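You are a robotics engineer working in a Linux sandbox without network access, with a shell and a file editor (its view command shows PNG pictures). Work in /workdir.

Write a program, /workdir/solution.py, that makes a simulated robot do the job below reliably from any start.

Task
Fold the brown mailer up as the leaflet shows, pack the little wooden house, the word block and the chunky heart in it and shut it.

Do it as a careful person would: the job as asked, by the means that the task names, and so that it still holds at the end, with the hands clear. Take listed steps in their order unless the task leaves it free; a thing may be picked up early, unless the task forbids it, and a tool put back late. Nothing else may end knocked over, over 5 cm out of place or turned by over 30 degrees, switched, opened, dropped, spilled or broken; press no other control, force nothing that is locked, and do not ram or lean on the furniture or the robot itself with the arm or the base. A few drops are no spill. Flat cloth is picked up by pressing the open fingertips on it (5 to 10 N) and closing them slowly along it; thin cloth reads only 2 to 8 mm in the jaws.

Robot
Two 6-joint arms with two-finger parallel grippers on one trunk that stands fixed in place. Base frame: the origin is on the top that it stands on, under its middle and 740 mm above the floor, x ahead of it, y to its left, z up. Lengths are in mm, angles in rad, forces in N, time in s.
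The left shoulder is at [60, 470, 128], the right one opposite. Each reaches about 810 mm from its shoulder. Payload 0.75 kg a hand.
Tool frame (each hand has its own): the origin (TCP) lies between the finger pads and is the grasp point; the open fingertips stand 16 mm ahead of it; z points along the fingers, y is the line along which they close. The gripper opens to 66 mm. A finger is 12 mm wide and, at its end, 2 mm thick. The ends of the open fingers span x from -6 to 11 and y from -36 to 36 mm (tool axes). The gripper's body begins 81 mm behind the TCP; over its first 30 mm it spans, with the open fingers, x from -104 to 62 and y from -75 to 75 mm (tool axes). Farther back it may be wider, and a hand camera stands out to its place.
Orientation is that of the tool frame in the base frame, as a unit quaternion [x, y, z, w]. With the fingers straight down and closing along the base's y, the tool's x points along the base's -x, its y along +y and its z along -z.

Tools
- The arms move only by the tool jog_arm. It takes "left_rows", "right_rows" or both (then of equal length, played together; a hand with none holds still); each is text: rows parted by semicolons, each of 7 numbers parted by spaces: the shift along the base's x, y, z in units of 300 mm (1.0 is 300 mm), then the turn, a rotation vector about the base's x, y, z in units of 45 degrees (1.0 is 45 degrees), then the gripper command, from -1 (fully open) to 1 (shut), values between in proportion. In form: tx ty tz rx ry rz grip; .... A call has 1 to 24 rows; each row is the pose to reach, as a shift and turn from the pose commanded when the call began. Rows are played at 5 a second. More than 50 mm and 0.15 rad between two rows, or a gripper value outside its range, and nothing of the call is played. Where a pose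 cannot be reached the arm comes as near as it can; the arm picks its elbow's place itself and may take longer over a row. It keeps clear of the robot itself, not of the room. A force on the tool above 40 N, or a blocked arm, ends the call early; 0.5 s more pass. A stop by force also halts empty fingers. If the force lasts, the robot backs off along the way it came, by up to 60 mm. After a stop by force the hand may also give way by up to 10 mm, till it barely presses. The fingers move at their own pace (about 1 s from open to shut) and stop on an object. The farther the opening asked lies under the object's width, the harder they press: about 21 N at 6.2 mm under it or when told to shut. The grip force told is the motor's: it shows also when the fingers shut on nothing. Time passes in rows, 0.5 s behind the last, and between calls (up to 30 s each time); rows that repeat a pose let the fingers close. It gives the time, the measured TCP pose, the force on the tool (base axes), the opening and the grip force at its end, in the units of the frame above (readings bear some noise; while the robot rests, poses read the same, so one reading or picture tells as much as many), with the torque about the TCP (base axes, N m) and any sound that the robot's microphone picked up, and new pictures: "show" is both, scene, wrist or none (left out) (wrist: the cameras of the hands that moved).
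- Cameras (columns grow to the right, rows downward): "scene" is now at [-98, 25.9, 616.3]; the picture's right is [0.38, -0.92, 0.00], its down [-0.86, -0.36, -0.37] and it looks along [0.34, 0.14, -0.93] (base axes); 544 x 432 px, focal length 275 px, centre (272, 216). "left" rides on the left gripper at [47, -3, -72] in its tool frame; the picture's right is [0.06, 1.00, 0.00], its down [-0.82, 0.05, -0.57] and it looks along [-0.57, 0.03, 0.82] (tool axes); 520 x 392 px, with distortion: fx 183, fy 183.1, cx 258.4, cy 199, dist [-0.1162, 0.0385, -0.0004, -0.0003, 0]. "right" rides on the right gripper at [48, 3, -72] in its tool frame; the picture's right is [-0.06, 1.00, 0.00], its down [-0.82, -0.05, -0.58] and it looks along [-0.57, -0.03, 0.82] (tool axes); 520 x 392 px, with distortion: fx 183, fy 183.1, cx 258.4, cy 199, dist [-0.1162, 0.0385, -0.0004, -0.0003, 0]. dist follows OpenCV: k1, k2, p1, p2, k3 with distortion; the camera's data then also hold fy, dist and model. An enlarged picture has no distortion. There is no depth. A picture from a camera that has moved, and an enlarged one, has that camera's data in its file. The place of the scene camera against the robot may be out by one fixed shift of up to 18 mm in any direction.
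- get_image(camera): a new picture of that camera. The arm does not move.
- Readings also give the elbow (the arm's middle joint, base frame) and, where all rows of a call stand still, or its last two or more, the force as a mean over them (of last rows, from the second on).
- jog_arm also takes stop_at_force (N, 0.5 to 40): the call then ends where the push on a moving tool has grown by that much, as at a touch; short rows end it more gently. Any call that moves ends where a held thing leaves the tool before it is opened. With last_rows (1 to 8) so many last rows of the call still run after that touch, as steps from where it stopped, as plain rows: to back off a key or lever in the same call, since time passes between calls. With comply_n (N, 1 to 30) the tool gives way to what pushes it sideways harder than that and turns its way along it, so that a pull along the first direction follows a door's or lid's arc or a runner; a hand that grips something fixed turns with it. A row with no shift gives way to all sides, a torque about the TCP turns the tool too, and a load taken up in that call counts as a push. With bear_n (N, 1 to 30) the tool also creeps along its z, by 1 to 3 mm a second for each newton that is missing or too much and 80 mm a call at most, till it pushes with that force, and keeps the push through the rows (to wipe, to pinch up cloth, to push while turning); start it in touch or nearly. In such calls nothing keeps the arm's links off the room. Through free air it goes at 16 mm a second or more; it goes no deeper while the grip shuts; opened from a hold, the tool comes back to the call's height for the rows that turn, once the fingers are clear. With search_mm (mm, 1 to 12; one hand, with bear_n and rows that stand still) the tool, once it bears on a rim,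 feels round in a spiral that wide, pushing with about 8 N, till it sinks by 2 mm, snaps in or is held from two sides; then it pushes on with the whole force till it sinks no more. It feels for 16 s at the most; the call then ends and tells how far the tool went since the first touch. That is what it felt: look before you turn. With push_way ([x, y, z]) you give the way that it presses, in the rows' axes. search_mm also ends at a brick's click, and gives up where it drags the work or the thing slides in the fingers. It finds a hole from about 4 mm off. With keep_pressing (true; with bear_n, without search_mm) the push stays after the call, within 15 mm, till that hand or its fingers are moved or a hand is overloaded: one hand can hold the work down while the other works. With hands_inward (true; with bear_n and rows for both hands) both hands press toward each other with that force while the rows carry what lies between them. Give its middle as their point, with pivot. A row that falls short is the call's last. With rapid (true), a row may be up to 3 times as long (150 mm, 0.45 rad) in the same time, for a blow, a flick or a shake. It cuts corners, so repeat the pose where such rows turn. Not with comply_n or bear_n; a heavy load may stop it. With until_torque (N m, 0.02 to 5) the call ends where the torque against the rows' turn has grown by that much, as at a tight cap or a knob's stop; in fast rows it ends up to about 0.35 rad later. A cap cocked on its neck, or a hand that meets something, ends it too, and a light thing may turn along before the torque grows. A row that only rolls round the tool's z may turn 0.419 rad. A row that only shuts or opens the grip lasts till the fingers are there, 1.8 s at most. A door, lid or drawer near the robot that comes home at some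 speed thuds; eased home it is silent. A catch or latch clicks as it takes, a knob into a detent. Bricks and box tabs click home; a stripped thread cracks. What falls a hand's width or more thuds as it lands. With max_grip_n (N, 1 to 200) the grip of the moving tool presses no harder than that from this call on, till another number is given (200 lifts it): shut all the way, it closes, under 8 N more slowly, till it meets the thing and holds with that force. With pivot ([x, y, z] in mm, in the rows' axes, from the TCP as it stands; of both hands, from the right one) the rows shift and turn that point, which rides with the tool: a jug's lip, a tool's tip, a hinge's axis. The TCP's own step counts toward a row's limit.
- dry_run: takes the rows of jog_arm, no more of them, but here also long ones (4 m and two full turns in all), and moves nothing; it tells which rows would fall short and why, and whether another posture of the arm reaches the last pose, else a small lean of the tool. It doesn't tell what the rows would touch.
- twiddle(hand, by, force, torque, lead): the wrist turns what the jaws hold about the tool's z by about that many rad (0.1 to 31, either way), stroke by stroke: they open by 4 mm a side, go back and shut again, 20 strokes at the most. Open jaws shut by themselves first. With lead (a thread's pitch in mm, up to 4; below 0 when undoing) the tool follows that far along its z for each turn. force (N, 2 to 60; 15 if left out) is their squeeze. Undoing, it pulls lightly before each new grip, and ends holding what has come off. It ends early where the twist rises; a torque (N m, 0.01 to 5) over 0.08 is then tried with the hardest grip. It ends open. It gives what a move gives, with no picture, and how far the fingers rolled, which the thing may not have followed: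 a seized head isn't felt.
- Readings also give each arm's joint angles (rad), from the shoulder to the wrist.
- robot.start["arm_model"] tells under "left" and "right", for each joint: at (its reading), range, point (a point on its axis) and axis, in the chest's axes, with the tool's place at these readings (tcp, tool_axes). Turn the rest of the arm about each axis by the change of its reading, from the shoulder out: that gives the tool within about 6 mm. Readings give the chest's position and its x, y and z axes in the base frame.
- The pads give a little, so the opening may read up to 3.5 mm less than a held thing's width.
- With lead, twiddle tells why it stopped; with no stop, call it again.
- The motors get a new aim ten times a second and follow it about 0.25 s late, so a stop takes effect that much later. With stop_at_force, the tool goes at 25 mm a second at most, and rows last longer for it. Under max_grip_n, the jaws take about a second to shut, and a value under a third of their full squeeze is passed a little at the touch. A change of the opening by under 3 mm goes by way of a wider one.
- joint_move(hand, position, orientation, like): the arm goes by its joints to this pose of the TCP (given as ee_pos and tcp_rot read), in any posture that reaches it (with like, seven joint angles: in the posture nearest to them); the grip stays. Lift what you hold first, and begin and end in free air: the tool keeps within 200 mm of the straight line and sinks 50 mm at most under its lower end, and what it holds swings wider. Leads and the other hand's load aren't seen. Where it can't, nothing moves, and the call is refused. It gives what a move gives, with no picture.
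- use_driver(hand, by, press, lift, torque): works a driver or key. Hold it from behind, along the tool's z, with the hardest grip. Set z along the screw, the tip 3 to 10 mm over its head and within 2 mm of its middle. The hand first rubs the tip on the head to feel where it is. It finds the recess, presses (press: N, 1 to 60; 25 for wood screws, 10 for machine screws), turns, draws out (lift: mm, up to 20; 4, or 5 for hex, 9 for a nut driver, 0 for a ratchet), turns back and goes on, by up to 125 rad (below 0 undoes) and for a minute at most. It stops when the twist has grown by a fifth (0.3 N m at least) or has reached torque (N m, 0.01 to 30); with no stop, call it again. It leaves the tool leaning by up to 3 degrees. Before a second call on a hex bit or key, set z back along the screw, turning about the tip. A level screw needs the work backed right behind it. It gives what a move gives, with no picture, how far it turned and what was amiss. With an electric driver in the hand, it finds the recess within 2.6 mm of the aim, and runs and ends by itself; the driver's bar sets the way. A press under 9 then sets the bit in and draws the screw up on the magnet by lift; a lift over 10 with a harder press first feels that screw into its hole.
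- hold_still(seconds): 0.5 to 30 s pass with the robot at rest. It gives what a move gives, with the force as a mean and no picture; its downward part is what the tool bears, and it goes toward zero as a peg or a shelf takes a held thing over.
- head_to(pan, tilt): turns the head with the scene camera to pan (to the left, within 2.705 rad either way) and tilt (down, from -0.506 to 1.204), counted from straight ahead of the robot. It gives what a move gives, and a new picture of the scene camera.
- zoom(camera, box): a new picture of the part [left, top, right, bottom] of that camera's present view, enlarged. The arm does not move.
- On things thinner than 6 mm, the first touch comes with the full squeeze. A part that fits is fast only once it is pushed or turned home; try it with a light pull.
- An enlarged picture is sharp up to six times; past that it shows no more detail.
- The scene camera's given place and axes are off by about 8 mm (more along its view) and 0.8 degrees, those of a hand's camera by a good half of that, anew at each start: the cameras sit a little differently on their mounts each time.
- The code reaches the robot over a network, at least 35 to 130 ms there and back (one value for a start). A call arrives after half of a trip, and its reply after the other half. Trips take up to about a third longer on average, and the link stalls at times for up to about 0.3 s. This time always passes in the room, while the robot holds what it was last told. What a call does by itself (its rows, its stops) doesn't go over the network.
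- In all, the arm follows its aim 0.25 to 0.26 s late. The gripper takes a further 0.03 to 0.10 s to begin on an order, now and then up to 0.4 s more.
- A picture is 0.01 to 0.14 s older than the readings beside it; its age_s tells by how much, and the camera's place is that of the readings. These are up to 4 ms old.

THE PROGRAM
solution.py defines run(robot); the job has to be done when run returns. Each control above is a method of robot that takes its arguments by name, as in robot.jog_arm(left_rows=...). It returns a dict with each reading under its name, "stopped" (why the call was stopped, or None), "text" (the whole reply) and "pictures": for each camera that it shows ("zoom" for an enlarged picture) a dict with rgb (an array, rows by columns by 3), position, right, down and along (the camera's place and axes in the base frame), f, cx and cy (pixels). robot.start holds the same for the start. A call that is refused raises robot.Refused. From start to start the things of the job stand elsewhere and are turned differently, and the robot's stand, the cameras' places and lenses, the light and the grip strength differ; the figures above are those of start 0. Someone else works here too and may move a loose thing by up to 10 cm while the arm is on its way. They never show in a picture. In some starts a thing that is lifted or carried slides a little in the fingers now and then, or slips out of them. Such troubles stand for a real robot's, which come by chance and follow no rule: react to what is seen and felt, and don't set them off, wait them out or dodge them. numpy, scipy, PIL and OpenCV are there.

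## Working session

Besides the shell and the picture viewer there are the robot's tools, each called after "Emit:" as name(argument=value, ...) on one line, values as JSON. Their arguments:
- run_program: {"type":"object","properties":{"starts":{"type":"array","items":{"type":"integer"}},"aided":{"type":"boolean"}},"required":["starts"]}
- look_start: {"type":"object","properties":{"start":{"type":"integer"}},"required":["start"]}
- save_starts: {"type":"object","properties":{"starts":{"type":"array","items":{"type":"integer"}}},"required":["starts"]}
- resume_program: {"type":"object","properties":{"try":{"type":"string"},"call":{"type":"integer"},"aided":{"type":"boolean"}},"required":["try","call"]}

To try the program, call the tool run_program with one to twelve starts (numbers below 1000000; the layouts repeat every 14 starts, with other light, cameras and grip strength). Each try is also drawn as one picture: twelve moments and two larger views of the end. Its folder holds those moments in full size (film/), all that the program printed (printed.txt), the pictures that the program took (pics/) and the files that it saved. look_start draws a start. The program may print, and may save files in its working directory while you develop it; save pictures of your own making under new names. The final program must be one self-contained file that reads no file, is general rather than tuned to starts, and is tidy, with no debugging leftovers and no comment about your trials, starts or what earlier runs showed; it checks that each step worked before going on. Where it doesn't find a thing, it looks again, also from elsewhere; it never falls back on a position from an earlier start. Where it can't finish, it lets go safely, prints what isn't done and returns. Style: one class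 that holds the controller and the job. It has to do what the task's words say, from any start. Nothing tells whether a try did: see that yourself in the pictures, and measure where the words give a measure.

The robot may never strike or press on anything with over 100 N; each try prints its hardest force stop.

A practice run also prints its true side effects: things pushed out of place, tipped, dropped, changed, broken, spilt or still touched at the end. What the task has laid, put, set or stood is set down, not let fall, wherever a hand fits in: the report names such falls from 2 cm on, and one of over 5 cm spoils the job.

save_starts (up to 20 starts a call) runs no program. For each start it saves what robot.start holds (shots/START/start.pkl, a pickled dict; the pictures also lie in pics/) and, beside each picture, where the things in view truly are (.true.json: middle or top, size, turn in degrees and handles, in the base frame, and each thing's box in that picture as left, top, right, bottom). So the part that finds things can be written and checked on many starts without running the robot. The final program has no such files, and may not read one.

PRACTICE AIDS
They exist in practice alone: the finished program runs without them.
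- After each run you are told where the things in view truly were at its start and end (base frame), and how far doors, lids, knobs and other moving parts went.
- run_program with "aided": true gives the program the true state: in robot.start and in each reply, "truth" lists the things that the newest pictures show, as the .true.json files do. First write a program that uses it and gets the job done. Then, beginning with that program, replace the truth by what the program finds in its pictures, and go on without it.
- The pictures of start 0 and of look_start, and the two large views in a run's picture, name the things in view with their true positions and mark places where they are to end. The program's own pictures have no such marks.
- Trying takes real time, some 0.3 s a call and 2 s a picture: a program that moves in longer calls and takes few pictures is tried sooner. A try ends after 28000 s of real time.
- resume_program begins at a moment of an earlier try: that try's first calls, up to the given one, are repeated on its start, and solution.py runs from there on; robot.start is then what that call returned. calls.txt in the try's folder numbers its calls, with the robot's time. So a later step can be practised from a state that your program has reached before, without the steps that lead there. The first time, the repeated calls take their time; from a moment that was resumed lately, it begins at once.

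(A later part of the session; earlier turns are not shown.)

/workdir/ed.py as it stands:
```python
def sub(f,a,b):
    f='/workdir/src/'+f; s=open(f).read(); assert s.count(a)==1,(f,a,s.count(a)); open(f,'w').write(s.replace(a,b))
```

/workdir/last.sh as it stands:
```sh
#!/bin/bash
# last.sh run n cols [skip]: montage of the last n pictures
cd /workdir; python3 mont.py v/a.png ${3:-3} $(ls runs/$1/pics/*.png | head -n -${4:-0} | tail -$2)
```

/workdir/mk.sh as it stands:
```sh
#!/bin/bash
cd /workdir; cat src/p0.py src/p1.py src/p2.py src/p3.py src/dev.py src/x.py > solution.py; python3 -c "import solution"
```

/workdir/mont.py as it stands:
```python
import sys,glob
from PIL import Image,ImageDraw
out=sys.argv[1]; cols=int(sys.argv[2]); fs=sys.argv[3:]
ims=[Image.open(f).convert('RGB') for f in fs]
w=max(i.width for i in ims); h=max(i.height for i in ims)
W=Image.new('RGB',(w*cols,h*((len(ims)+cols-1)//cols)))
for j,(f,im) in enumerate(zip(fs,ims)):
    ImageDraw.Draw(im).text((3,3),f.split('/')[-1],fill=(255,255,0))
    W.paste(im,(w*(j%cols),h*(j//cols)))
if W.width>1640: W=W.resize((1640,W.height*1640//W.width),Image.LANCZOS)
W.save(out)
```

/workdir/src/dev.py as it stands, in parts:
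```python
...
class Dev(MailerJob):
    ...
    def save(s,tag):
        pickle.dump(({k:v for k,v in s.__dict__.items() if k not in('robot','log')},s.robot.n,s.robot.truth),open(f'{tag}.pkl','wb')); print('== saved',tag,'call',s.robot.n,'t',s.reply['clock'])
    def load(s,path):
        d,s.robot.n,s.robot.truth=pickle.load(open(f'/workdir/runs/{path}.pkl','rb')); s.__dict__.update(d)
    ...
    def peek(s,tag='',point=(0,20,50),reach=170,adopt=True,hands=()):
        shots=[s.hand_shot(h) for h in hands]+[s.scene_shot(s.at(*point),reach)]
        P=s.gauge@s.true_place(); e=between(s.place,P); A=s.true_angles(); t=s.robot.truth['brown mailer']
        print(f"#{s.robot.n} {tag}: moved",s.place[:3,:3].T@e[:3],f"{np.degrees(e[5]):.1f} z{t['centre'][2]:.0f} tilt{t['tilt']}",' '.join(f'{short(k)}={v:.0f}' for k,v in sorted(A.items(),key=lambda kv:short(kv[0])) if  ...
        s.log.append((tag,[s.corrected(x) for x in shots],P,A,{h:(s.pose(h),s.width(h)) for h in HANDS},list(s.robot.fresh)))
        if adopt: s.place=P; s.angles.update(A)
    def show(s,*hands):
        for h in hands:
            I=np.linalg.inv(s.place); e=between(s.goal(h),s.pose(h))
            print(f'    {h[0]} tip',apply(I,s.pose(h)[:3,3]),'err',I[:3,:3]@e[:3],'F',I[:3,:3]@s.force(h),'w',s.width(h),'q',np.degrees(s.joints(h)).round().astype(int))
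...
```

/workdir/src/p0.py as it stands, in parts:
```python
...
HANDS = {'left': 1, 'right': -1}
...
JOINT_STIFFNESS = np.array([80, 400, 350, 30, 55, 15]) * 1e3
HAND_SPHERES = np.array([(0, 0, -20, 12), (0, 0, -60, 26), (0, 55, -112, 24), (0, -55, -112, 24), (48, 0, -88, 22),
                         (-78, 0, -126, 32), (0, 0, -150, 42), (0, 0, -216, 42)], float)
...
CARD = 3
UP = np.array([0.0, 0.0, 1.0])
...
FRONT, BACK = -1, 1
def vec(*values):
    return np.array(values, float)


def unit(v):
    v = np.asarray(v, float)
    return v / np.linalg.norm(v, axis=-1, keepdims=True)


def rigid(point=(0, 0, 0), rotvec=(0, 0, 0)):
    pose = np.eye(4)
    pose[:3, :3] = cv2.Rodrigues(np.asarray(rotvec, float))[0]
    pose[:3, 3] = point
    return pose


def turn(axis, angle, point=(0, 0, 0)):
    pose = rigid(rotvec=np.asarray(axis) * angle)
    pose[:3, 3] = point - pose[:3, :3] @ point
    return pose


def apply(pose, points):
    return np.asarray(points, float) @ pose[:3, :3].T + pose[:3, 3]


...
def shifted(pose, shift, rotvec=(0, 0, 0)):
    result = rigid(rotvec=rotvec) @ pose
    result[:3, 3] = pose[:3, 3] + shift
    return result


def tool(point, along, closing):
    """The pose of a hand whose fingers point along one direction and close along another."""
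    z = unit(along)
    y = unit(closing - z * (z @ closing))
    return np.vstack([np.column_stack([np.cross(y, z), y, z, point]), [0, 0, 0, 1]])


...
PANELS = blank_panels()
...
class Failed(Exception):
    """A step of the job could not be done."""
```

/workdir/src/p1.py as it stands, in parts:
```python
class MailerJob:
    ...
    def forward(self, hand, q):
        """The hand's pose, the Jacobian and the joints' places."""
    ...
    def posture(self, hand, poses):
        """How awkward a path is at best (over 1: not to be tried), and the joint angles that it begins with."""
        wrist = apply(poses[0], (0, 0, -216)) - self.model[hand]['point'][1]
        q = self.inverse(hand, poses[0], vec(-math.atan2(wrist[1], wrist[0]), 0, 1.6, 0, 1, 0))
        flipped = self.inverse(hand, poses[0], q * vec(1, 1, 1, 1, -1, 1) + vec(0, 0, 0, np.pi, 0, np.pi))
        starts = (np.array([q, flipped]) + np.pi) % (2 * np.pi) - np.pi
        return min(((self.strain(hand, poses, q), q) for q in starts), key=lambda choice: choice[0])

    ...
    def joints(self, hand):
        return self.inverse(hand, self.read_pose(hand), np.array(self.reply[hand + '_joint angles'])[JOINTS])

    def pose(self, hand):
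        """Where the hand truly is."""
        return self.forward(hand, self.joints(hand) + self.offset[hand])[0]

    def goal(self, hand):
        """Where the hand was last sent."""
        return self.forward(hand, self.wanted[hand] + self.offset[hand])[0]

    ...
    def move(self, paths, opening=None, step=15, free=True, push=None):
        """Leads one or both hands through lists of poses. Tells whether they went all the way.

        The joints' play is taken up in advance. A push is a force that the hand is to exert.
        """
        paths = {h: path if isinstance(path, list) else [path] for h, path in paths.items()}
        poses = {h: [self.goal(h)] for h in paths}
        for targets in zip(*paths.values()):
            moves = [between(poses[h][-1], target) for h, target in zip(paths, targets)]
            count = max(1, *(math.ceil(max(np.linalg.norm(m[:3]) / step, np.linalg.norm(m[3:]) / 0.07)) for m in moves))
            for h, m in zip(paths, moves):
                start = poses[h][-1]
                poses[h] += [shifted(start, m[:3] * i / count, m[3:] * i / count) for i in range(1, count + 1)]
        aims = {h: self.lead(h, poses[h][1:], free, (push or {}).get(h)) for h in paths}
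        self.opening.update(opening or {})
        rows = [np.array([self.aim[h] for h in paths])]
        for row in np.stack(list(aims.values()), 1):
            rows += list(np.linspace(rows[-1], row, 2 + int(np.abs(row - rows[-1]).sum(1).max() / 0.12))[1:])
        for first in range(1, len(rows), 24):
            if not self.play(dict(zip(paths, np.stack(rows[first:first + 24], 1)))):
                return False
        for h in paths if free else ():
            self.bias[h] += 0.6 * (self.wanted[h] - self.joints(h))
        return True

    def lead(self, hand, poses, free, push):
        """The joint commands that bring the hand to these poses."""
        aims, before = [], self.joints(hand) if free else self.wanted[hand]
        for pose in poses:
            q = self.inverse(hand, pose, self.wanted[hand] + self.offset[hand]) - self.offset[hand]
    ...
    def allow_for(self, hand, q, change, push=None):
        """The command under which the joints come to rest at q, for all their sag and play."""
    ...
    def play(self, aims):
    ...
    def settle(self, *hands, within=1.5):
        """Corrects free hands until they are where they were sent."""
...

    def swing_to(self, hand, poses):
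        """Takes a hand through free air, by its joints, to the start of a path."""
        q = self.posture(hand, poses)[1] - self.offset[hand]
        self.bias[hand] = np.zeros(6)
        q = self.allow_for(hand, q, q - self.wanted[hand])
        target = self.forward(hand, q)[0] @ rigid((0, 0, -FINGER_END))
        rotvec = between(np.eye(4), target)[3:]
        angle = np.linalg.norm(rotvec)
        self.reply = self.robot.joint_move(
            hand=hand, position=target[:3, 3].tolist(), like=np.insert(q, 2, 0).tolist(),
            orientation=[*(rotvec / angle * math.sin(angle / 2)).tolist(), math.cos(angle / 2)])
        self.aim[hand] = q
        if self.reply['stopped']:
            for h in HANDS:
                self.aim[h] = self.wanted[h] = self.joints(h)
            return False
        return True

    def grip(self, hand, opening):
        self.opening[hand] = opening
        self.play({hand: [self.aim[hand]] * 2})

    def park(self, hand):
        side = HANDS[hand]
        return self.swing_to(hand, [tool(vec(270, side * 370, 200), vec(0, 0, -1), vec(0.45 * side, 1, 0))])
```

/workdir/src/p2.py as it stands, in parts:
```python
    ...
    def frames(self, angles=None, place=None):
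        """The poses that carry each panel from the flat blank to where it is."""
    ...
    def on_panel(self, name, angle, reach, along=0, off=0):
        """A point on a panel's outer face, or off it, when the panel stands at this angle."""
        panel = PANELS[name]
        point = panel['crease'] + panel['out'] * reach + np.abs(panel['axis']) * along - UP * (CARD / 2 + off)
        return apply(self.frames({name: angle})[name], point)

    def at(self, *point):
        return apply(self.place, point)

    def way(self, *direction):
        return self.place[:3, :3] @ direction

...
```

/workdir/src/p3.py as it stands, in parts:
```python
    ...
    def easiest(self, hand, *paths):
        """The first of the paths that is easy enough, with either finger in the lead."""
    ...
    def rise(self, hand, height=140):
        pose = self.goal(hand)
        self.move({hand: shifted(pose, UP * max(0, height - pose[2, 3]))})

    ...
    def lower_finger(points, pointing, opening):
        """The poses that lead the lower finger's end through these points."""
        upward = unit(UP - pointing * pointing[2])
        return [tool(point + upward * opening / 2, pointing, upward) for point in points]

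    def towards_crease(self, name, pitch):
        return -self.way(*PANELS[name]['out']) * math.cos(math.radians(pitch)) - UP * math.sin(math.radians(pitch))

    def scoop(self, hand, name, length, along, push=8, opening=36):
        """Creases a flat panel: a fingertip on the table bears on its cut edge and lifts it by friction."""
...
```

Emit:
resume_program(try="runs/026_start2", call=93, aided=true)

```text
start 2: the program ran to its end; ended at 302 s after 32 calls; force stops 0; side effects: mailer is still touched; picture: runs/027_start2/film.png
truly, at the start (base frame, mm): brown mailer middle [222.0, -42.0, 2.0], turned 91.0 degrees; little wooden house middle [217.0, 343.0, 13.0], turned -102.0 degrees; brown mailer inside top [218.0, -42.0, 3.0], turned 91.0 degrees; word block middle [209.0, 264.0, 13.0], turned 169.0 degrees; chunky heart middle [225.0, 424.0, 13.0], turned -178.0 degrees; brown mailer front wall middle [303.0, -41.0, 2.0], turned to 0.0 degrees (shut 90.0, open 0.0); brown mailer right front ear middle [300.0, 70.0, 2.0], turned to -0.0 degrees (shut 90.0, open 0.0); brown mailer right outer wall middle [221.0, 78.0, 2.0], turned to -0.0 degrees (shut 90.0, open 0.0); brown mailer right wall top middle [220.0, 110.0, 2.0], turned to 0.0 degrees (shut 90.0, open 0.0); brown mailer right inner wall middle [220.0, 141.0, 2.0], turned to 0.0 degrees (shut 90.0, open 0.0); brown mailer left front ear middle [303.0, -151.0, 2.0], turned to -0.0 degrees (shut 90.0, open 0.0); brown mailer back wall middle [141.0, -43.0, 2.0], turned to -0.0 degrees (shut 90.0, open 0.0); brown mailer right back ear middle [141.0, 68.0, 2.0], turned to 0.0 degrees (shut 90.0, open 0.0); brown mailer left outer wall middle [224.0, -161.0, 2.0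], turned to -0.0 degrees (shut 90.0, open 0.0); brown mailer left wall top middle [224.0, -193.0, 2.0], turned to 0.0 degrees (shut 90.0, open 0.0); brown mailer left back ear middle [144.0, -153.0, 2.0], turned to 0.0 degrees (shut 90.0, open 0.0)
truly, at the end (base frame, mm): brown mailer middle [221.0, -38.0, 2.0], turned 90.0 degrees; little wooden house middle [217.0, 343.0, 13.0], turned -102.0 degrees; brown mailer inside top [217.0, -38.0, 3.0], turned 90.0 degrees; word block middle [209.0, 264.0, 13.0], turned 169.0 degrees; chunky heart middle [225.0, 424.0, 13.0], turned -178.0 degrees; brown mailer back wall middle [140.0, -38.0, 2.0], turned to 0.0 degrees (shut 90.0, open 0.0); brown mailer left front ear middle [291.0, -124.0, 33.0], turned to 92.8 degrees (shut 90.0, open 0.0); brown mailer front wall middle [300.0, -37.0, 12.0], turned to 20.8 degrees (shut 90.0, open 0.0); brown mailer right outer wall middle [221.0, 82.0, 2.0], turned to 0.0 degrees (shut 90.0, open 0.0); brown mailer left outer wall middle [221.0, -157.0, 2.0], turned to 0.1 degrees (shut 90.0, open 0.0); brown mailer right back ear middle [141.0, 73.0, 2.0], turned to 0.4 degrees (shut 90.0, open 0.0); brown mailer left back ear middle [142.0, -148.0, 2.0], turned to 0.2 degrees (shut 90.0, open 0.0); brown mailer right front ear middle [299.0, 73.0, 11.0], turned to -0.0 degrees (shut 90.0, open 0.0); brown mailer right wall top middle [221.0, 114.0, 2.0], turned to -0.0 degrees (shut 90.0, open 0.0); brown mailer lid middle [61.0, -38.0, 2.0], turned to -0.1 degrees (shut 90.0, open 0.0); brown mailer left wall top middle [221.0, -189.0, 2.0], turned to -0.1 degrees (shut 90.0, open 0.0)
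truly, parts that move: brown mailer front wall turns from 90 (shut) to 0 (open) degrees: 0 at the start, 0 to 139.7 on the way, 20.8 at the end; brown mailer right front ear turns from 90 (shut) to 0 (open) degrees: -0 at the start, -10.3 to 0.2 on the way, -0 at the end; brown mailer right outer wall turns from 90 (shut) to 0 (open) degrees: -0 at the start, -0 to 0.7 on the way, 0 at the end; brown mailer right wall top turns from 90 (shut) to 0 (open) degrees: 0 at the start, 0 to 0 on the way, -0 at the end; brown mailer right inner wall turns from 90 (shut) to 0 (open) degrees: 0 at the start, 0 to 0 on the way, 0 at the end; brown mailer left front ear turns from 90 (shut) to 0 (open) degrees: -0 at the start, -10.3 to 156.2 on the way, 92.8 at the end; brown mailer back wall turns from 90 (shut) to 0 (open) degrees: -0 at the start, -0 to 0.2 on the way, 0 at the end; brown mailer right back ear turns from 90 (shut) to 0 (open) degrees: 0 at the start, 0 to 0.5 on the way, 0.4 at the end
    strain right [0.21, 0.24] 0
    r tip [-80.5 -21.9  34.9] err [ 1.6 -2.3  1.8] F [-4.2  2.   0.9] w 0.0 q [ 53  12 114  26  50 -57]
#99 ear 110: moved [ 0.4 -1.2  0. ] 0.3 z2 tilt0 FW=89 e-f=122
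#101 rest: moved [ 0.4 -1.2  0. ] 0.3 z2 tilt0 FW=83 e-f=71
    strain right [0.22, 0.24] 0
    r tip [-55.4 -35.8  31.6] err [0.7 0.6 0.5] F [-3.1  2.4  0.4] w 0.0 q [ 53  17 106  25  53 -56]
#105 ear 160: moved [ 0.  -0.4  0. ] 0.0 z2 tilt0 FW=75 e-f=156
#107 rest: moved [ 0.  -0.6  0. ] 0.2 z2 tilt0 FW=72 e-f=93
    strain right [0.23, 0.26] 0
#111 out 60: moved [ 0.2 -0.8  0. ] -0.2 z2 tilt0 FW=59 e-f=93
#113 rest: moved [ 0.2 -0.8  0. ] -0.2 z2 tilt0 FW=67 e-f=93
    strain right [0.24, 0.26] 0
#117 out 30: moved [ 0.2 -0.4  0. ] 0.3 z2 tilt0 FW=31 e-f=93
#119 rest: moved [ 0.2 -0.4  0. ] 0.3 z2 tilt0 FW=52 e-f=93
    strain right [0.24, 0.26] 0
#123 out 0: moved [-0.  -0.2  0. ] -0.2 z2 tilt0 e-f=93
#125 rest: moved [-0.  -0.6  0. ] -0.2 z2 tilt0 FW=21 e-f=93
```

```bash
cd /workdir
cat > src/x.py <<'EOF'
def experiment(j):
    j.load('026_start2/over'); self=j; W=('wall',FRONT); hand,o,s='right','left',-1
    j.rise(hand,120); E=('ear',s,FRONT)
    # plough the ear, tool parallel to wall
    F=j.frames({E:0})[W]; down=F[:3,:3]@vec(0,1,0); inward=F[:3,:3]@UP; w=34
    def P(x,r,h): return tool(apply(F,(s*x,-52.5-r,1.5+h-w/2)),down,inward)
    path=j.easiest(hand,[P(110,90,-12),P(110,28,-12),P(110,28,30),P(75,28,31),P(55,28,31)])
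    j.move({hand:path[0]},{hand:w}); j.move({hand:path[1]}); j.settle(hand); j.move({hand:path[2:]},step=8,free=False)
    j.reply=j.robot.hold_still(seconds=8); j.show(hand); j.peek('ear',adopt=False)
    j.move({hand:[path[3],shifted(path[3],j.way(s*25,0,0)),shifted(path[3],j.way(s*25,0,70))]},step=10,free=False); j.peek('rest')
    I=('inner',s)
    j.scoop(hand,I,54.4,0,push=10); j.peek('rest'); j.save('scooped')
    flip=j.pose(hand)[2,1]<0
    def f(P,pitch=50): return [p@turn(UP,np.pi) if flip else p for p in j.lower_finger(P,j.towards_crease(I,pitch),36)]
    def on(a,b,r,off=0):
        keep=dict(j.angles); j.angles.update({('outer',s):a,('top',s):b/2}); p=j.on_panel(I,b/2,r,0,off); j.angles=keep; return np.maximum(p,(-np.inf,-np.inf,2.5))
    j.move({hand:f([j.on_panel(I,j.angles[I],66,0,7),j.on_panel(I,j.angles[I],48,0,5)])},step=8)
    for a,b in ((10,40),(30,55),(60,60),(88,62),(90,90),(90,125)):
        j.move({hand:f([on(a,b,44)])},step=6,free=False); j.peek(f'roll {a} {b}',adopt=False)
    j.reply=j.robot.hold_still(seconds=8); j.show(hand); j.peek('held',adopt=False)
    j.move({hand:f([on(90,90,44),on(80,60,44),on(50,50,44),on(50,50,70,15)])},step=10,free=False); j.peek('rest'); j.save('rolled')
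EOF
./mk.sh
```

```text
(no output)
```

Emit:
resume_program(try="runs/026_start2", call=93, aided=true)

```text
start 2: the program ran to its end; ended at 284 s after 37 calls; force stops 3, the hardest at 56 N; side effects: none; picture: runs/028_start2/film.png
truly, at the start (base frame, mm): brown mailer middle [222.0, -42.0, 2.0], turned 91.0 degrees; little wooden house middle [217.0, 343.0, 13.0], turned -102.0 degrees; brown mailer inside top [218.0, -42.0, 3.0], turned 91.0 degrees; word block middle [209.0, 264.0, 13.0], turned 169.0 degrees; chunky heart middle [225.0, 424.0, 13.0], turned -178.0 degrees; brown mailer front wall middle [303.0, -41.0, 2.0], turned to 0.0 degrees (shut 90.0, open 0.0); brown mailer right front ear middle [300.0, 70.0, 2.0], turned to -0.0 degrees (shut 90.0, open 0.0); brown mailer right outer wall middle [221.0, 78.0, 2.0], turned to -0.0 degrees (shut 90.0, open 0.0); brown mailer right wall top middle [220.0, 110.0, 2.0], turned to 0.0 degrees (shut 90.0, open 0.0); brown mailer right inner wall middle [220.0, 141.0, 2.0], turned to 0.0 degrees (shut 90.0, open 0.0); brown mailer left front ear middle [303.0, -151.0, 2.0], turned to -0.0 degrees (shut 90.0, open 0.0); brown mailer back wall middle [141.0, -43.0, 2.0], turned to -0.0 degrees (shut 90.0, open 0.0); brown mailer right back ear middle [141.0, 68.0, 2.0], turned to 0.0 degrees (shut 90.0, open 0.0); brown mailer left outer wall middle [224.0, -161.0, 2.0], turned to -0.0 degrees (shut 90.0, open 0.0); brown mailer left wall top middle [224.0, -193.0, 2.0], turned to 0.0 degrees (shut 90.0, open 0.0); brown mailer left back ear middle [144.0, -153.0, 2.0], turned to 0.0 degrees (shut 90.0, open 0.0)
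truly, at the end (base frame, mm): brown mailer middle [219.0, -35.0, 2.0], turned 90.0 degrees; little wooden house middle [217.0, 343.0, 13.0], turned -102.0 degrees; brown mailer inside top [215.0, -35.0, 3.0], turned 90.0 degrees; word block middle [209.0, 264.0, 13.0], turned 169.0 degrees; chunky heart middle [225.0, 424.0, 13.0], turned -178.0 degrees; brown mailer front wall middle [275.0, -35.0, 30.0], turned to 83.1 degrees (shut 90.0, open 0.0); brown mailer back wall middle [138.0, -35.0, 2.0], turned to 0.0 degrees (shut 90.0, open 0.0); brown mailer right outer wall middle [220.0, 84.0, 2.0], turned to 0.7 degrees (shut 90.0, open 0.0); brown mailer left outer wall middle [219.0, -155.0, 2.0], turned to 0.0 degrees (shut 90.0, open 0.0); brown mailer right front ear middle [276.0, 75.0, 28.0], turned to -1.3 degrees (shut 90.0, open 0.0); brown mailer left front ear middle [274.0, -146.0, 29.0], turned to 1.4 degrees (shut 90.0, open 0.0); brown mailer right back ear middle [140.0, 75.0, 2.0], turned to 0.7 degrees (shut 90.0, open 0.0); brown mailer left back ear middle [140.0, -145.0, 2.0], turned to 0.2 degrees (shut 90.0, open 0.0); brown mailer right wall top middle [220.0, 116.0, 2.0], turned to -0.0 degrees (shut 90.0, open 0.0); brown mailer lid middle [59.0, -35.0, 2.0], turned to -0.0 degrees (shut 90.0, open 0.0); brown mailer left wall top middle [219.0, -187.0, 2.0], turned to 1.1 degrees (shut 90.0, open 0.0)
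truly, parts that move: brown mailer front wall turns from 90 (shut) to 0 (open) degrees: 0 at the start, 0 to 130.9 on the way, 83.1 at the end; brown mailer right front ear turns from 90 (shut) to 0 (open) degrees: -0 at the start, -1.3 to -0 on the way, -1.3 at the end; brown mailer right outer wall turns from 90 (shut) to 0 (open) degrees: -0 at the start, -0 to 0.8 on the way, 0.7 at the end; brown mailer right wall top turns from 90 (shut) to 0 (open) degrees: 0 at the start, 0 to 0 on the way, -0 at the end; brown mailer right inner wall turns from 90 (shut) to 0 (open) degrees: 0 at the start, 0 to 0 on the way, 0 at the end; brown mailer left front ear turns from 90 (shut) to 0 (open) degrees: -0 at the start, -1.2 to 1.8 on the way, 1.4 at the end; brown mailer back wall turns from 90 (shut) to 0 (open) degrees: -0 at the start, -0 to 0.1 on the way, 0 at the end; brown mailer right back ear turns from 90 (shut) to 0 (open) degrees: 0 at the start, 0 to 0.8 on the way, 0.7 at the end
.8] w 33.4 q [ 60  22  94   6  65 -35]
#101 ear: moved [ 0.4 -1.   0. ] 0.1 z2 tilt0 FW=131
#103 rest: moved [ 0.4 -1.   0. ] 0.1 z2 tilt0 FW=83
    strain right [0.29, 0.31, 0.32, 0.36, 0.33, 0.37] 0
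   >> 107 stopped in row 3 (right hand): the force on the tool passed its limit at 56 N (the readings are from after the stop); the commanded pose is now the measured one
   STOP 107 stopped in row 3 (right hand): the force on the tool passed its limit at 56 N (the readings are from after the stop); the commanded pose is now the measured one
    r tip [-202.3    0.1   13.8] err [0. 0. 0.] F [0.9 1.7 2.2] w 35.5 q [ 31  -8 156  79  32 -39]
    table 0.3627972552610501
    l tip [-6.1  7.7  3.1] err [ 0.   0.4 -0.2] F [-3.8 -4.5  8.1] w 0.0 q [ 70  26 101  20  24  61]
    r tip [-194.     2.9   18.6] err [8.3 2.8 4.8] F [-1.3  1.4 -1.8] w 35.7 q [ 33  -8 156  80  33 -40]
    l tip [-5.4  8.6  3. ] err [ 0.8  1.3 -0.3] F [-1.3 -3.3  5.5] w 0.0 q [ 70  26 101  19  24  61]
    r tip [-181.2    3.7   53.9] err [ 3.3  3.6 -0.4] F [-0.3 -1.2 -5.2] w 35.7 q [ 37 -15 151  63  34 -17]
#110 scooped: moved [0.6 0.2 0. ] -0.1 z2 tilt0 FW=83
#112 rest: moved [0.6 1.  0. ] -0.1 z2 tilt0 FW=83
== saved scooped call 112 t 248.1
   >> 113 stopped in row 18 (right hand): the force on the tool passed its limit at 40 N (the readings are from after the stop); the commanded pose is now the measured one
   STOP 113 stopped in row 18 (right hand): the force on the tool passed its limit at 40 N (the readings are from after the stop); the commanded pose is now the measured on
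#115 roll 10 40: moved [0.4 0.2 0. ] 0.1 z2 tilt0 FW=83
#117 roll 30 55: moved [0.4 0.2 0. ] 0.1 z2 tilt0 FW=83
#119 roll 60 60: moved [0.4 0.2 0. ] 0.1 z2 tilt0 FW=83
#121 roll 88 62: moved [0.4 0.2 0. ] 0.1 z2 tilt0 FW=83
   >> 122 stopped in row 5 (right hand): the force on the tool passed its limit at 41 N (the readings are from after the stop); the commanded pose is now the measured one
   STOP 122 stopped in row 5 (right hand): the force on the tool passed its limit at 41 N (the readings are from after the stop); the commanded pose is now the measured one
#123 roll 90 90: moved [ 2.4 -1.8  0. ] 0.1 z2 tilt0 FW=83
#125 roll 90 125: moved [ 2.4 -1.8  0. ] 0.1 z2 tilt0 FW=83
    r tip [-33.2   2.8  55.2] err [1.  2.8 5.9] F [-1.7 -0.1  1.3] w 36.4 q [ 60   4 129  61  20   5]
#127 held: moved [ 2.4 -1.8  0. ] 0.1 z2 tilt0 FW=83
#130 rest: moved [ 2.4 -1.8  0. ] 0.1 z2 tilt0 FW=83
== saved rolled call 130 t 283.7
```

```bash
cd /workdir && cut -c1-150 runs/028*/printed.txt | head -14; ./last.sh 028_start2 12 4
```

```text
    strain right [0.23, 0.27] 0
    r tip [-54.7 -44.6  32.7] err [ 0.3 -2.7  1.7] F [-3.4 -0.9  2.8] w 33.4 q [ 60  22  94   6  65 -35]
#101 ear: moved [ 0.4 -1.   0. ] 0.1 z2 tilt0 FW=131
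#103 rest: moved [ 0.4 -1.   0. ] 0.1 z2 tilt0 FW=83
    strain right [0.29, 0.31, 0.32, 0.36, 0.33, 0.37] 0
   >> 107 stopped in row 3 (right hand): the force on the tool passed its limit at 56 N (the readings are from after the stop); the commanded pose is 
   STOP 107 stopped in row 3 (right hand): the force on the tool passed its limit at 56 N (the readings are from after the stop); the commanded pose i
    r tip [-202.3    0.1   13.8] err [0. 0. 0.] F [0.9 1.7 2.2] w 35.5 q [ 31  -8 156  79  32 -39]
    table 0.3627972552610501
    l tip [-6.1  7.7  3.1] err [ 0.   0.4 -0.2] F [-3.8 -4.5  8.1] w 0.0 q [ 70  26 101  20  24  61]
    r tip [-194.     2.9   18.6] err [8.3 2.8 4.8] F [-1.3  1.4 -1.8] w 35.7 q [ 33  -8 156  80  33 -40]
    l tip [-5.4  8.6  3. ] err [ 0.8  1.3 -0.3] F [-1.3 -3.3  5.5] w 0.0 q [ 70  26 101  19  24  61]
    r tip [-181.2    3.7   53.9] err [ 3.3  3.6 -0.4] F [-0.3 -1.2 -5.2] w 35.7 q [ 37 -15 151  63  34 -17]
#110 scooped: moved [0.6 0.2 0. ] -0.1 z2 tilt0 FW=83
```

View /workdir/v/a.png

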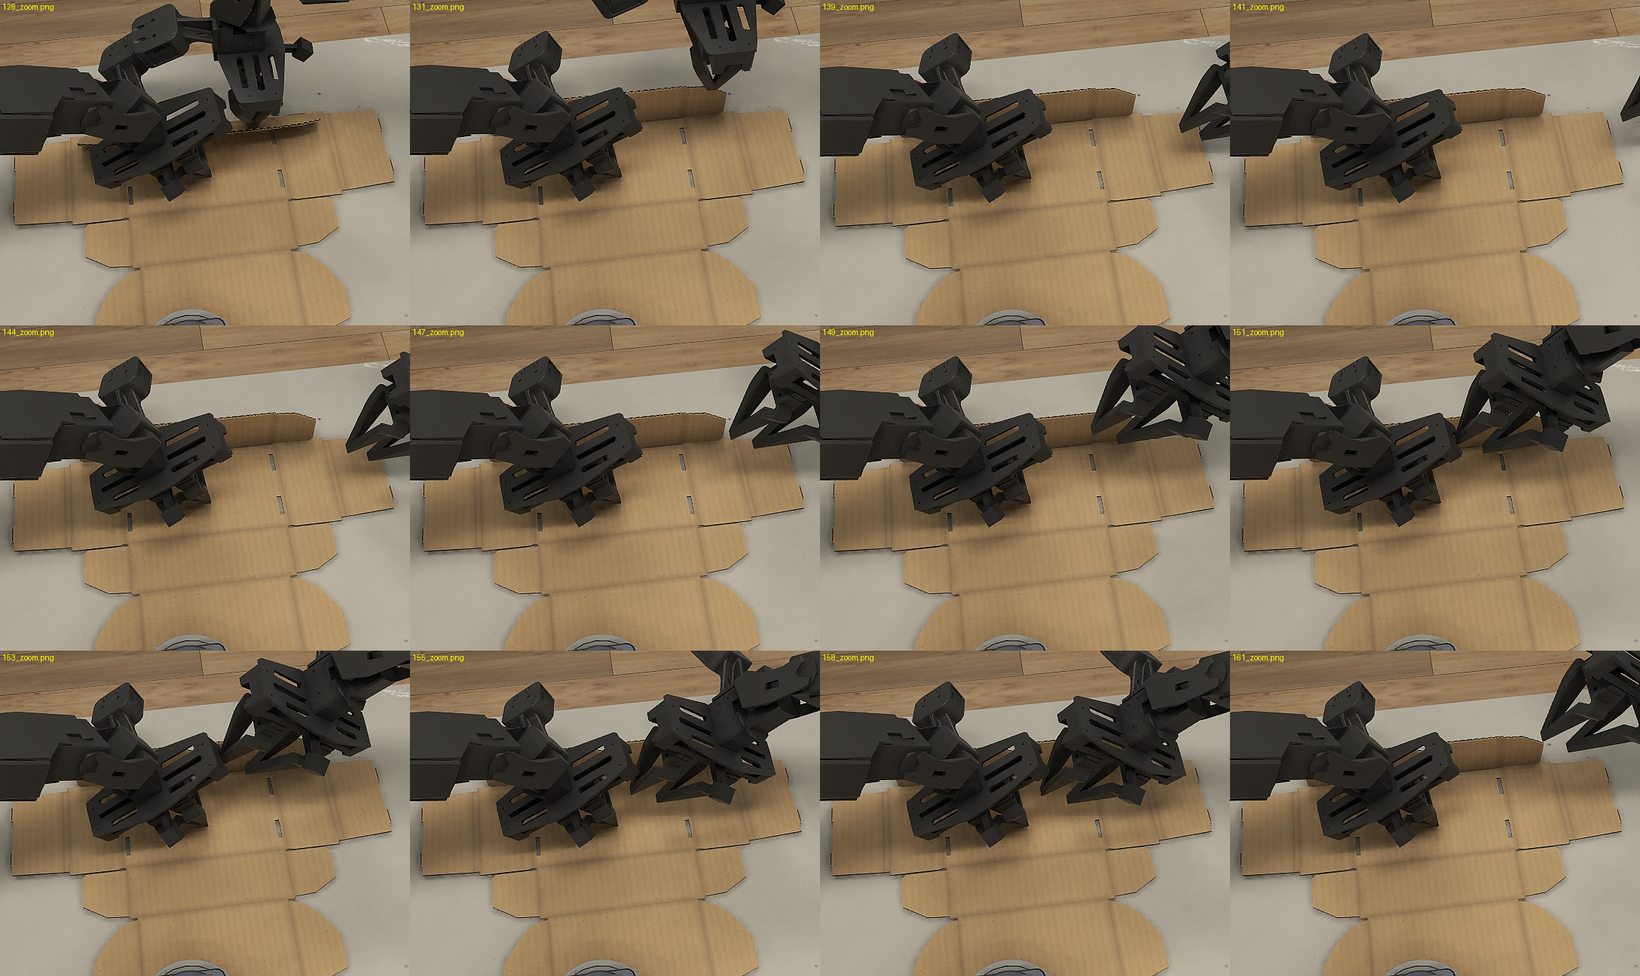

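```bash
cd /workdir
cat > e_.py <<'EOF'
from ed import sub
sub('p1.py','''    def swing_to(self, hand, poses):
        """Takes a hand through free air, by its joints, to the start of a path."""
        q = self.posture(hand, poses)[1] - self.offset[hand]
        self.bias[hand] = np.zeros(6)
        q = self.allow_for(hand, q, q - self.wanted[hand])
''','''    def swing_to(self, hand, poses):
        """Takes a hand through free air, by its joints, to the start of a path."""
        q, before = self.posture(hand, poses)[1] - self.offset[hand], self.wanted[hand]
        self.bias[hand] = np.zeros(6)
        q = self.allow_for(hand, q, q - before)
        if min(q[4] * np.sign(before[4]), abs(before[4])) > 0.2:
            return self.follow({hand: [q]})
''')
sub('p1.py','''        self.opening.update(opening or {})
        rows = [np.array([self.aim[h] for h in paths])]
        for row in np.stack(list(aims.values()), 1):
            rows += list(np.linspace(rows[-1], row, 2 + int(np.abs(row - rows[-1]).sum(1).max() / 0.12))[1:])
        for first in range(1, len(rows), 24):
            if not self.play(dict(zip(paths, np.stack(rows[first:first + 24], 1)))):
                return False
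        for h in paths if free else ():
            self.bias[h] += 0.6 * (self.wanted[h] - self.joints(h))
        return True
''','''        self.opening.update(opening or {})
        if not self.follow(aims):
            return False
        for h in paths if free else ():
            self.bias[h] += 0.6 * (self.wanted[h] - self.joints(h))
        return True

    def follow(self, aims):
        """Plays lists of joint commands, in rows that are short enough."""
        rows = [np.array([self.aim[h] for h in aims])]
        for row in np.stack(list(aims.values()), 1):
            size = (np.abs(row - rows[-1]) @ vec(1.7, 1.7, 1.3, 1, 1, 1)).max()
            rows += list(np.linspace(rows[-1], row, 2 + int(size / 0.12))[1:])
        return all(self.play(dict(zip(aims, np.stack(rows[first:first + 24], 1)))) for first in range(1, len(rows), 24))
''')
EOF
python3 e_.py
cat > src/p3.py <<'EOF'

    # Moves that the folds are made of

    def note(self, *a):
        print(*a)

    def side_of(self, hand):
        """The side of the mailer that faces this hand's arm."""
        return HANDS[hand] if self.place[1, 0] > 0 else -HANDS[hand]

    def hand_for(self, side):
        return next(h for h in HANDS if self.side_of(h) == side)

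    @staticmethod
    def other(hand):
        return next(h for h in HANDS if h != hand)

    def clearance(self, hand, poses, angles=None):
        """The least gap between the hand's body and the table, the other hand and the mailer."""
        radii = HAND_SPHERES[2:, 3]
        body = np.array([apply(pose, HAND_SPHERES[2:, :3]) for pose in poses])
        other = apply(self.goal(self.other(hand)), HAND_SPHERES[:, :3])
        gaps = [body[..., 2], (np.linalg.norm(body[:, :, None] - other, axis=-1) - HAND_SPHERES[:, 3]).min(-1)]
        for name, frame in self.frames(angles).items():
            local = apply(np.linalg.inv(frame), body)
            outline = PANELS[name]['outline']
            beside = np.maximum(np.maximum(outline.min(0) - local[..., :2], local[..., :2] - outline.max(0)), 0)
            gaps.append(np.linalg.norm(np.dstack([beside, local[..., 2]]), axis=-1))
        return (np.min(gaps, 0) - radii).min()

    def easiest(self, hand, *paths, angles=None):
        """The first of the paths that is easy and clear enough, with either finger in the lead."""
        options = [option for path in paths for option in (path, [pose @ turn(UP, np.pi) for pose in path])]
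        costs = []
        for option in options:
            costs.append(max(self.posture(hand, option)[0], 1 - self.clearance(hand, option, angles) / 25))
            if len(costs) % 2 == 0 and min(costs) < 0.6:
                break
        best = int(np.argmin(costs))
        self.note('    easiest', hand, [f'{self.posture(hand, o)[0]:.1f}/{self.clearance(hand, o, angles):.0f}' for o in options[:len(costs)]], best)
        if costs[best] > 1.8:
            raise Failed(f'the {hand} hand cannot reach its work')
        return options[best]

    def arrive(self, hand, path, opening):
        """Comes down from free air on the start of a path."""
        above = shifted(path[0], UP * max(10, 130 - path[0][2, 3]))
        self.opening[hand] = opening
        self.swing_to(hand, [above, *path])
        self.move({hand: path[0]})
        self.settle(hand)

    def leave(self, hand):
        """Lifts a hand from its work and takes it aside."""
        pose = self.goal(hand)
        self.move({hand: shifted(pose, UP * max(10, 130 - pose[2, 3]))}, free=False)
        self.park(hand)

    def press(self, hand, force, gap):
        """Lowers a hand across a small gap and has it bear on what is beneath."""
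        self.move({hand: shifted(self.goal(hand), -UP * (gap + 2))}, step=3, free=False, push={hand: -UP * 2})
        self.bear({hand: -UP * force})

    def bear(self, pushes):
        """Makes hands that are in touch push with these forces."""
        aims = {}
        for hand, push in pushes.items():
            q = self.joints(hand)
            self.slack[hand] = np.clip(self.forward(hand, q)[1][:3].T @ push / JOINT_STIFFNESS / 0.004, -1, 1)
            aims[hand] = np.linspace(self.aim[hand], self.allow_for(hand, q, 0, push), 4)[1:]
        return self.play(aims)

    def dwell(self, seconds=8):
        """Gives a crease the time to take its set."""
        self.reply = self.robot.hold_still(seconds=seconds)

    def lean(self, side, yaw, pitch):
        """A way for the fingers to point: from one side of the mailer, or round from its back by yaw, and down."""
        yaw, pitch = np.radians([yaw, pitch])
        return self.way(-side * math.cos(yaw) * math.cos(pitch), -math.sin(yaw) * math.cos(pitch), -math.sin(pitch))

    def hold_down(self, hand, x, y, yaw=0, pitches=(58, 66, 75), force=13, angles=None):
        ways = [self.lean(self.side_of(hand), yaw, pitch) for pitch in pitches]
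        paths = [[tool(self.at(x, y, CARD + 8), way, closing)] for way in ways for closing in (UP, np.cross(UP, way))]
        self.arrive(hand, self.easiest(hand, *paths, angles=angles), 0)
        self.press(hand, force, 8)

    @staticmethod
    def lower_finger(points, pointing, opening):
        """The poses that lead the lower finger's end through these points."""
        upward = unit(UP - pointing * pointing[2])
        return [tool(point + upward * opening / 2, pointing, upward) for point in points]

    def as_held(self, hand, path):
        """The path with the same finger in the lead as the hand has now."""
        return path if path[0][:3, 1] @ self.goal(hand)[:3, 1] > 0 else [pose @ turn(UP, np.pi) for pose in path]

    def towards_crease(self, name, pitch):
        return -self.way(*PANELS[name]['out']) * math.cos(math.radians(pitch)) - UP * math.sin(math.radians(pitch))

    def scoop(self, hand, name, length, along, push=11, opening=36):
        """Creases a flat panel: a fingertip on the table bears on its cut edge and lifts it by friction."""
        arc = [(0, length + 7, -7), (0, length + 7, 2), *((a, length, 0) for a in range(0, 41, 8))]
        points = [self.on_panel(name, angle, reach, along, off) for angle, reach, off in arc]
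        path = self.easiest(hand, *(self.lower_finger(points, self.towards_crease(name, pitch), opening) for pitch in (50, 58, 66)))
        out, crease = self.way(*PANELS[name]['out']), self.on_panel(name, 0, 0, along) + path[0][:3, 3] - points[0]
        self.arrive(hand, path, opening)
        self.move({hand: path[1]}, step=3, free=False, push={hand: -UP * 3})
        table = self.pose(hand)[2, 3] - path[2][2, 3]
        path = [shifted(pose, UP * table) for pose in path]
        self.move({hand: path[2]}, step=3, free=False, push={hand: -out * 2 - UP * 4})
        self.bear({hand: -out * push - UP * 2, self.other(hand): out * push * 0.5 - UP * 13})
        path = [shifted(pose, self.goal(hand)[:3, 3] - path[2][:3, 3]) for pose in path]
        self.move({hand: path[3:]}, step=3, free=False, push={hand: lambda pose: push * unit(crease - pose[:3, 3])})
        self.dwell(2); self.peek('scooped', adopt=False)
        self.move({hand: shifted(self.goal(hand), out * 30 + UP * 10)}, step=8, free=False)

    def bend_front(self, hand, along, opening=36):
        """Gets a finger under the creased front wall, pushes it right over and lets it come back."""
        name = ('wall', FRONT)
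        now, pointing = self.angles[name], self.goal(hand)[:3, 2]

        def path(*places):
            points = [np.maximum(self.on_panel(name, angle, reach, along, off), (-np.inf, -np.inf, 2.5)) for angle, reach, off in places]
            return self.as_held(hand, self.lower_finger(points, pointing, opening))

        self.move({hand: path((now, 66, 7))})
        self.move({hand: path((now, 50, 5), *((a, 44, 0) for a in np.linspace(max(now, 40), 146, 8)))}, step=6, free=False)
        self.dwell(); self.peek('over', adopt=False)
        self.move({hand: path(*((a, 44, 0) for a in np.linspace(146, 70, 5)), (70, 50, 20))}, step=10, free=False)

    def pinch_poses(self, side, x, lean):
        """The hand above the front wall, and with the wall between its fingers."""
        name = ('wall', FRONT)
        frame, lean = self.frames()[name], math.radians(lean)
        pointing = frame[:3, :3] @ vec(-side * math.sin(lean), math.cos(lean), 0)
        return [tool(self.on_panel(name, self.angles[name], reach, x, -CARD / 2), pointing, frame[:3, 2]) for reach in (70, 28)]

    def take_hold(self, hand, path):
        self.arrive(hand, path, 40)
        self.move({hand: path[1]})
        self.grip(hand, 0)

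    def carrying(self, pose, places):
        """The poses of a hand that holds the mailer as it goes through these places."""
        return [place @ np.linalg.inv(self.place) @ pose for place in places]

    def let_go(self, hand):
        self.grip(hand, 36)
        pose = self.goal(hand)
        self.move({hand: shifted(pose, -pose[:3, 2] * 45)}, free=False)
        self.leave(hand)

    def turn_mailer(self, middle, yaw):
        """Draws the mailer by its front wall to where its lid can rise, and turns its front to the robot."""
        now = math.atan2(self.place[1, 0], self.place[0, 0])
        places = [rigid(middle, UP * a) for a in np.linspace(now, now + (yaw - now + 1) % (2 * np.pi) - 1, 13)]
        hand = 'right'
        path = self.pinch_poses(1, 0, 0)
        path = self.easiest(hand, path + self.carrying(path[1], places), angles=None)
        self.take_hold(hand, path)
        self.move({hand: [shifted(pose, UP * 2) for pose in path[2:]] + path[-1:]}, step=10)
        self.place = places[-1]
        self.let_go(hand)
EOF
cat > src/x.py <<'EOF'
def experiment(j):
    j.load('019_start2/cal'); self=j; W=('wall',FRONT)
    hand=min(HANDS,key=lambda h:np.linalg.norm(j.at(0,-200,0)-j.model[h]['point'][1])); s=j.side_of(hand); o=j.other(hand)
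    j.hold_down(o,s*10,17,yaw=5); j.peek('held')
    j.scoop(hand,W,57.2,s*22); j.peek('rest')
    j.bend_front(hand,s*25); j.leave(hand); j.leave(o); j.peek('rest'); j.save('front')
    j.turn_mailer(vec(215,-40,0),-np.pi/2); j.peek('turned'); j.save('turned')
EOF
./mk.sh
```

```text
(no output)
```

Emit:
resume_program(try="runs/019_start2", call=53, aided=true)

```text
start 2: the program ran to its end; ended at 214 s after 48 calls; force stops 0; side effects: none; picture: runs/029_start2/film.png
truly, at the start (base frame, mm): brown mailer middle [222.0, -42.0, 2.0], turned 91.0 degrees; little wooden house middle [217.0, 343.0, 13.0], turned -102.0 degrees; brown mailer inside top [218.0, -42.0, 3.0], turned 91.0 degrees; word block middle [209.0, 264.0, 13.0], turned 169.0 degrees; chunky heart middle [225.0, 424.0, 13.0], turned -178.0 degrees; brown mailer front wall middle [303.0, -41.0, 2.0], turned to 0.0 degrees (shut 90.0, open 0.0); brown mailer right front ear middle [300.0, 70.0, 2.0], turned to -0.0 degrees (shut 90.0, open 0.0); brown mailer right outer wall middle [221.0, 78.0, 2.0], turned to -0.0 degrees (shut 90.0, open 0.0); brown mailer right wall top middle [220.0, 110.0, 2.0], turned to 0.0 degrees (shut 90.0, open 0.0); brown mailer right inner wall middle [220.0, 141.0, 2.0], turned to 0.0 degrees (shut 90.0, open 0.0); brown mailer left front ear middle [303.0, -151.0, 2.0], turned to -0.0 degrees (shut 90.0, open 0.0); brown mailer back wall middle [141.0, -43.0, 2.0], turned to -0.0 degrees (shut 90.0, open 0.0); brown mailer right back ear middle [141.0, 68.0, 2.0], turned to 0.0 degrees (shut 90.0, open 0.0); brown mailer left outer wall middle [224.0, -161.0, 2.0], turned to -0.0 degrees (shut 90.0, open 0.0); brown mailer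 left wall top middle [224.0, -193.0, 2.0], turned to 0.0 degrees (shut 90.0, open 0.0); brown mailer left back ear middle [144.0, -153.0, 2.0], turned to 0.0 degrees (shut 90.0, open 0.0)
truly, at the end (base frame, mm): brown mailer middle [219.0, -39.0, 2.0], turned -90.0 degrees; little wooden house middle [217.0, 343.0, 13.0], turned -102.0 degrees; brown mailer inside top [223.0, -39.0, 3.0], turned -90.0 degrees; word block middle [209.0, 264.0, 13.0], turned 169.0 degrees; chunky heart middle [225.0, 424.0, 13.0], turned -178.0 degrees; order tray middle [217.0, 343.0, 8.0], turned 174.0 degrees; brown mailer right inner wall middle [219.0, -222.0, 2.0], turned to -0.0 degrees (shut 90.0, open 0.0); brown mailer right wall top middle [219.0, -191.0, 2.0], turned to 0.0 degrees (shut 90.0, open 0.0); brown mailer right outer wall middle [219.0, -159.0, 2.0], turned to 0.2 degrees (shut 90.0, open 0.0); brown mailer right back ear middle [299.0, -150.0, 2.0], turned to 0.2 degrees (shut 90.0, open 0.0); brown mailer right front ear middle [161.0, -150.0, 28.0], turned to -0.0 degrees (shut 90.0, open 0.0); brown mailer left inner wall middle [219.0, 143.0, 2.0], turned to -0.0 degrees (shut 90.0, open 0.0); brown mailer right lid wing middle [380.0, -140.0, 2.0], turned to 0.2 degrees (shut 90.0, open 0.0); brown mailer left wall top middle [219.0, 112.0, 2.0], turned to -0.1 degrees (shut 90.0, open 0.0); brown mailer left outer wall middle [219.0, 80.0, 2.0], turned to 0.3 degrees (shut 90.0, open 0.0); brown mailer left front ear middle [161.0, 71.0, 28.0], turned to 0.2 degrees (shut 90.0, open 0.0)
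truly, parts that move: brown mailer front wall turns from 90 (shut) to 0 (open) degrees: 0 at the start, 0 to 130.6 on the way, 76.9 at the end; brown mailer right front ear turns from 90 (shut) to 0 (open) degrees: -0 at the start, -0 to -0 on the way, -0 at the end; brown mailer right outer wall turns from 90 (shut) to 0 (open) degrees: -0 at the start, -0 to 1 on the way, 0.2 at the end; brown mailer right wall top turns from 90 (shut) to 0 (open) degrees: 0 at the start, 0 to 0 on the way, 0 at the end; brown mailer right inner wall turns from 90 (shut) to 0 (open) degrees: 0 at the start, 0 to 0 on the way, -0 at the end; brown mailer left front ear turns from 90 (shut) to 0 (open) degrees: -0 at the start, -0 to 0.3 on the way, 0.2 at the end; brown mailer back wall turns from 90 (shut) to 0 (open) degrees: -0 at the start, -0 to 0.8 on the way, -0 at the end; brown mailer right back ear turns from 90 (shut) to 0 (open) degrees: 0 at the start, 0 to 0.2 on the way, 0.2 at the end
    easiest left ['0.4/53', '0.4/53'] 1
#60 held: moved [-1.2 -0.8  0. ] -0.0 z2 tilt0 
    easiest right ['0.4/36', '0.5/36'] 0
#70 scooped: moved [2.9 6.4 0. ] -1.1 z2 tilt0 FW=36
#72 rest: moved [3.1 5.6 0. ] -1.3 z2 tilt0 FW=15
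#76 over: moved [ 0.4 -0.6  0. ] 0.0 z2 tilt0 FW=131
#85 rest: moved [ 1.3 -2.2  0. ] 0.4 z2 tilt0 FW=77
== saved front call 85 t 161.7
    easiest right ['1000.1/36', '0.5/36'] 1
#101 turned: moved [-1.3  0.5  0. ] -0.4 z2 tilt0 FW=77
== saved turned call 101 t 214.2
```

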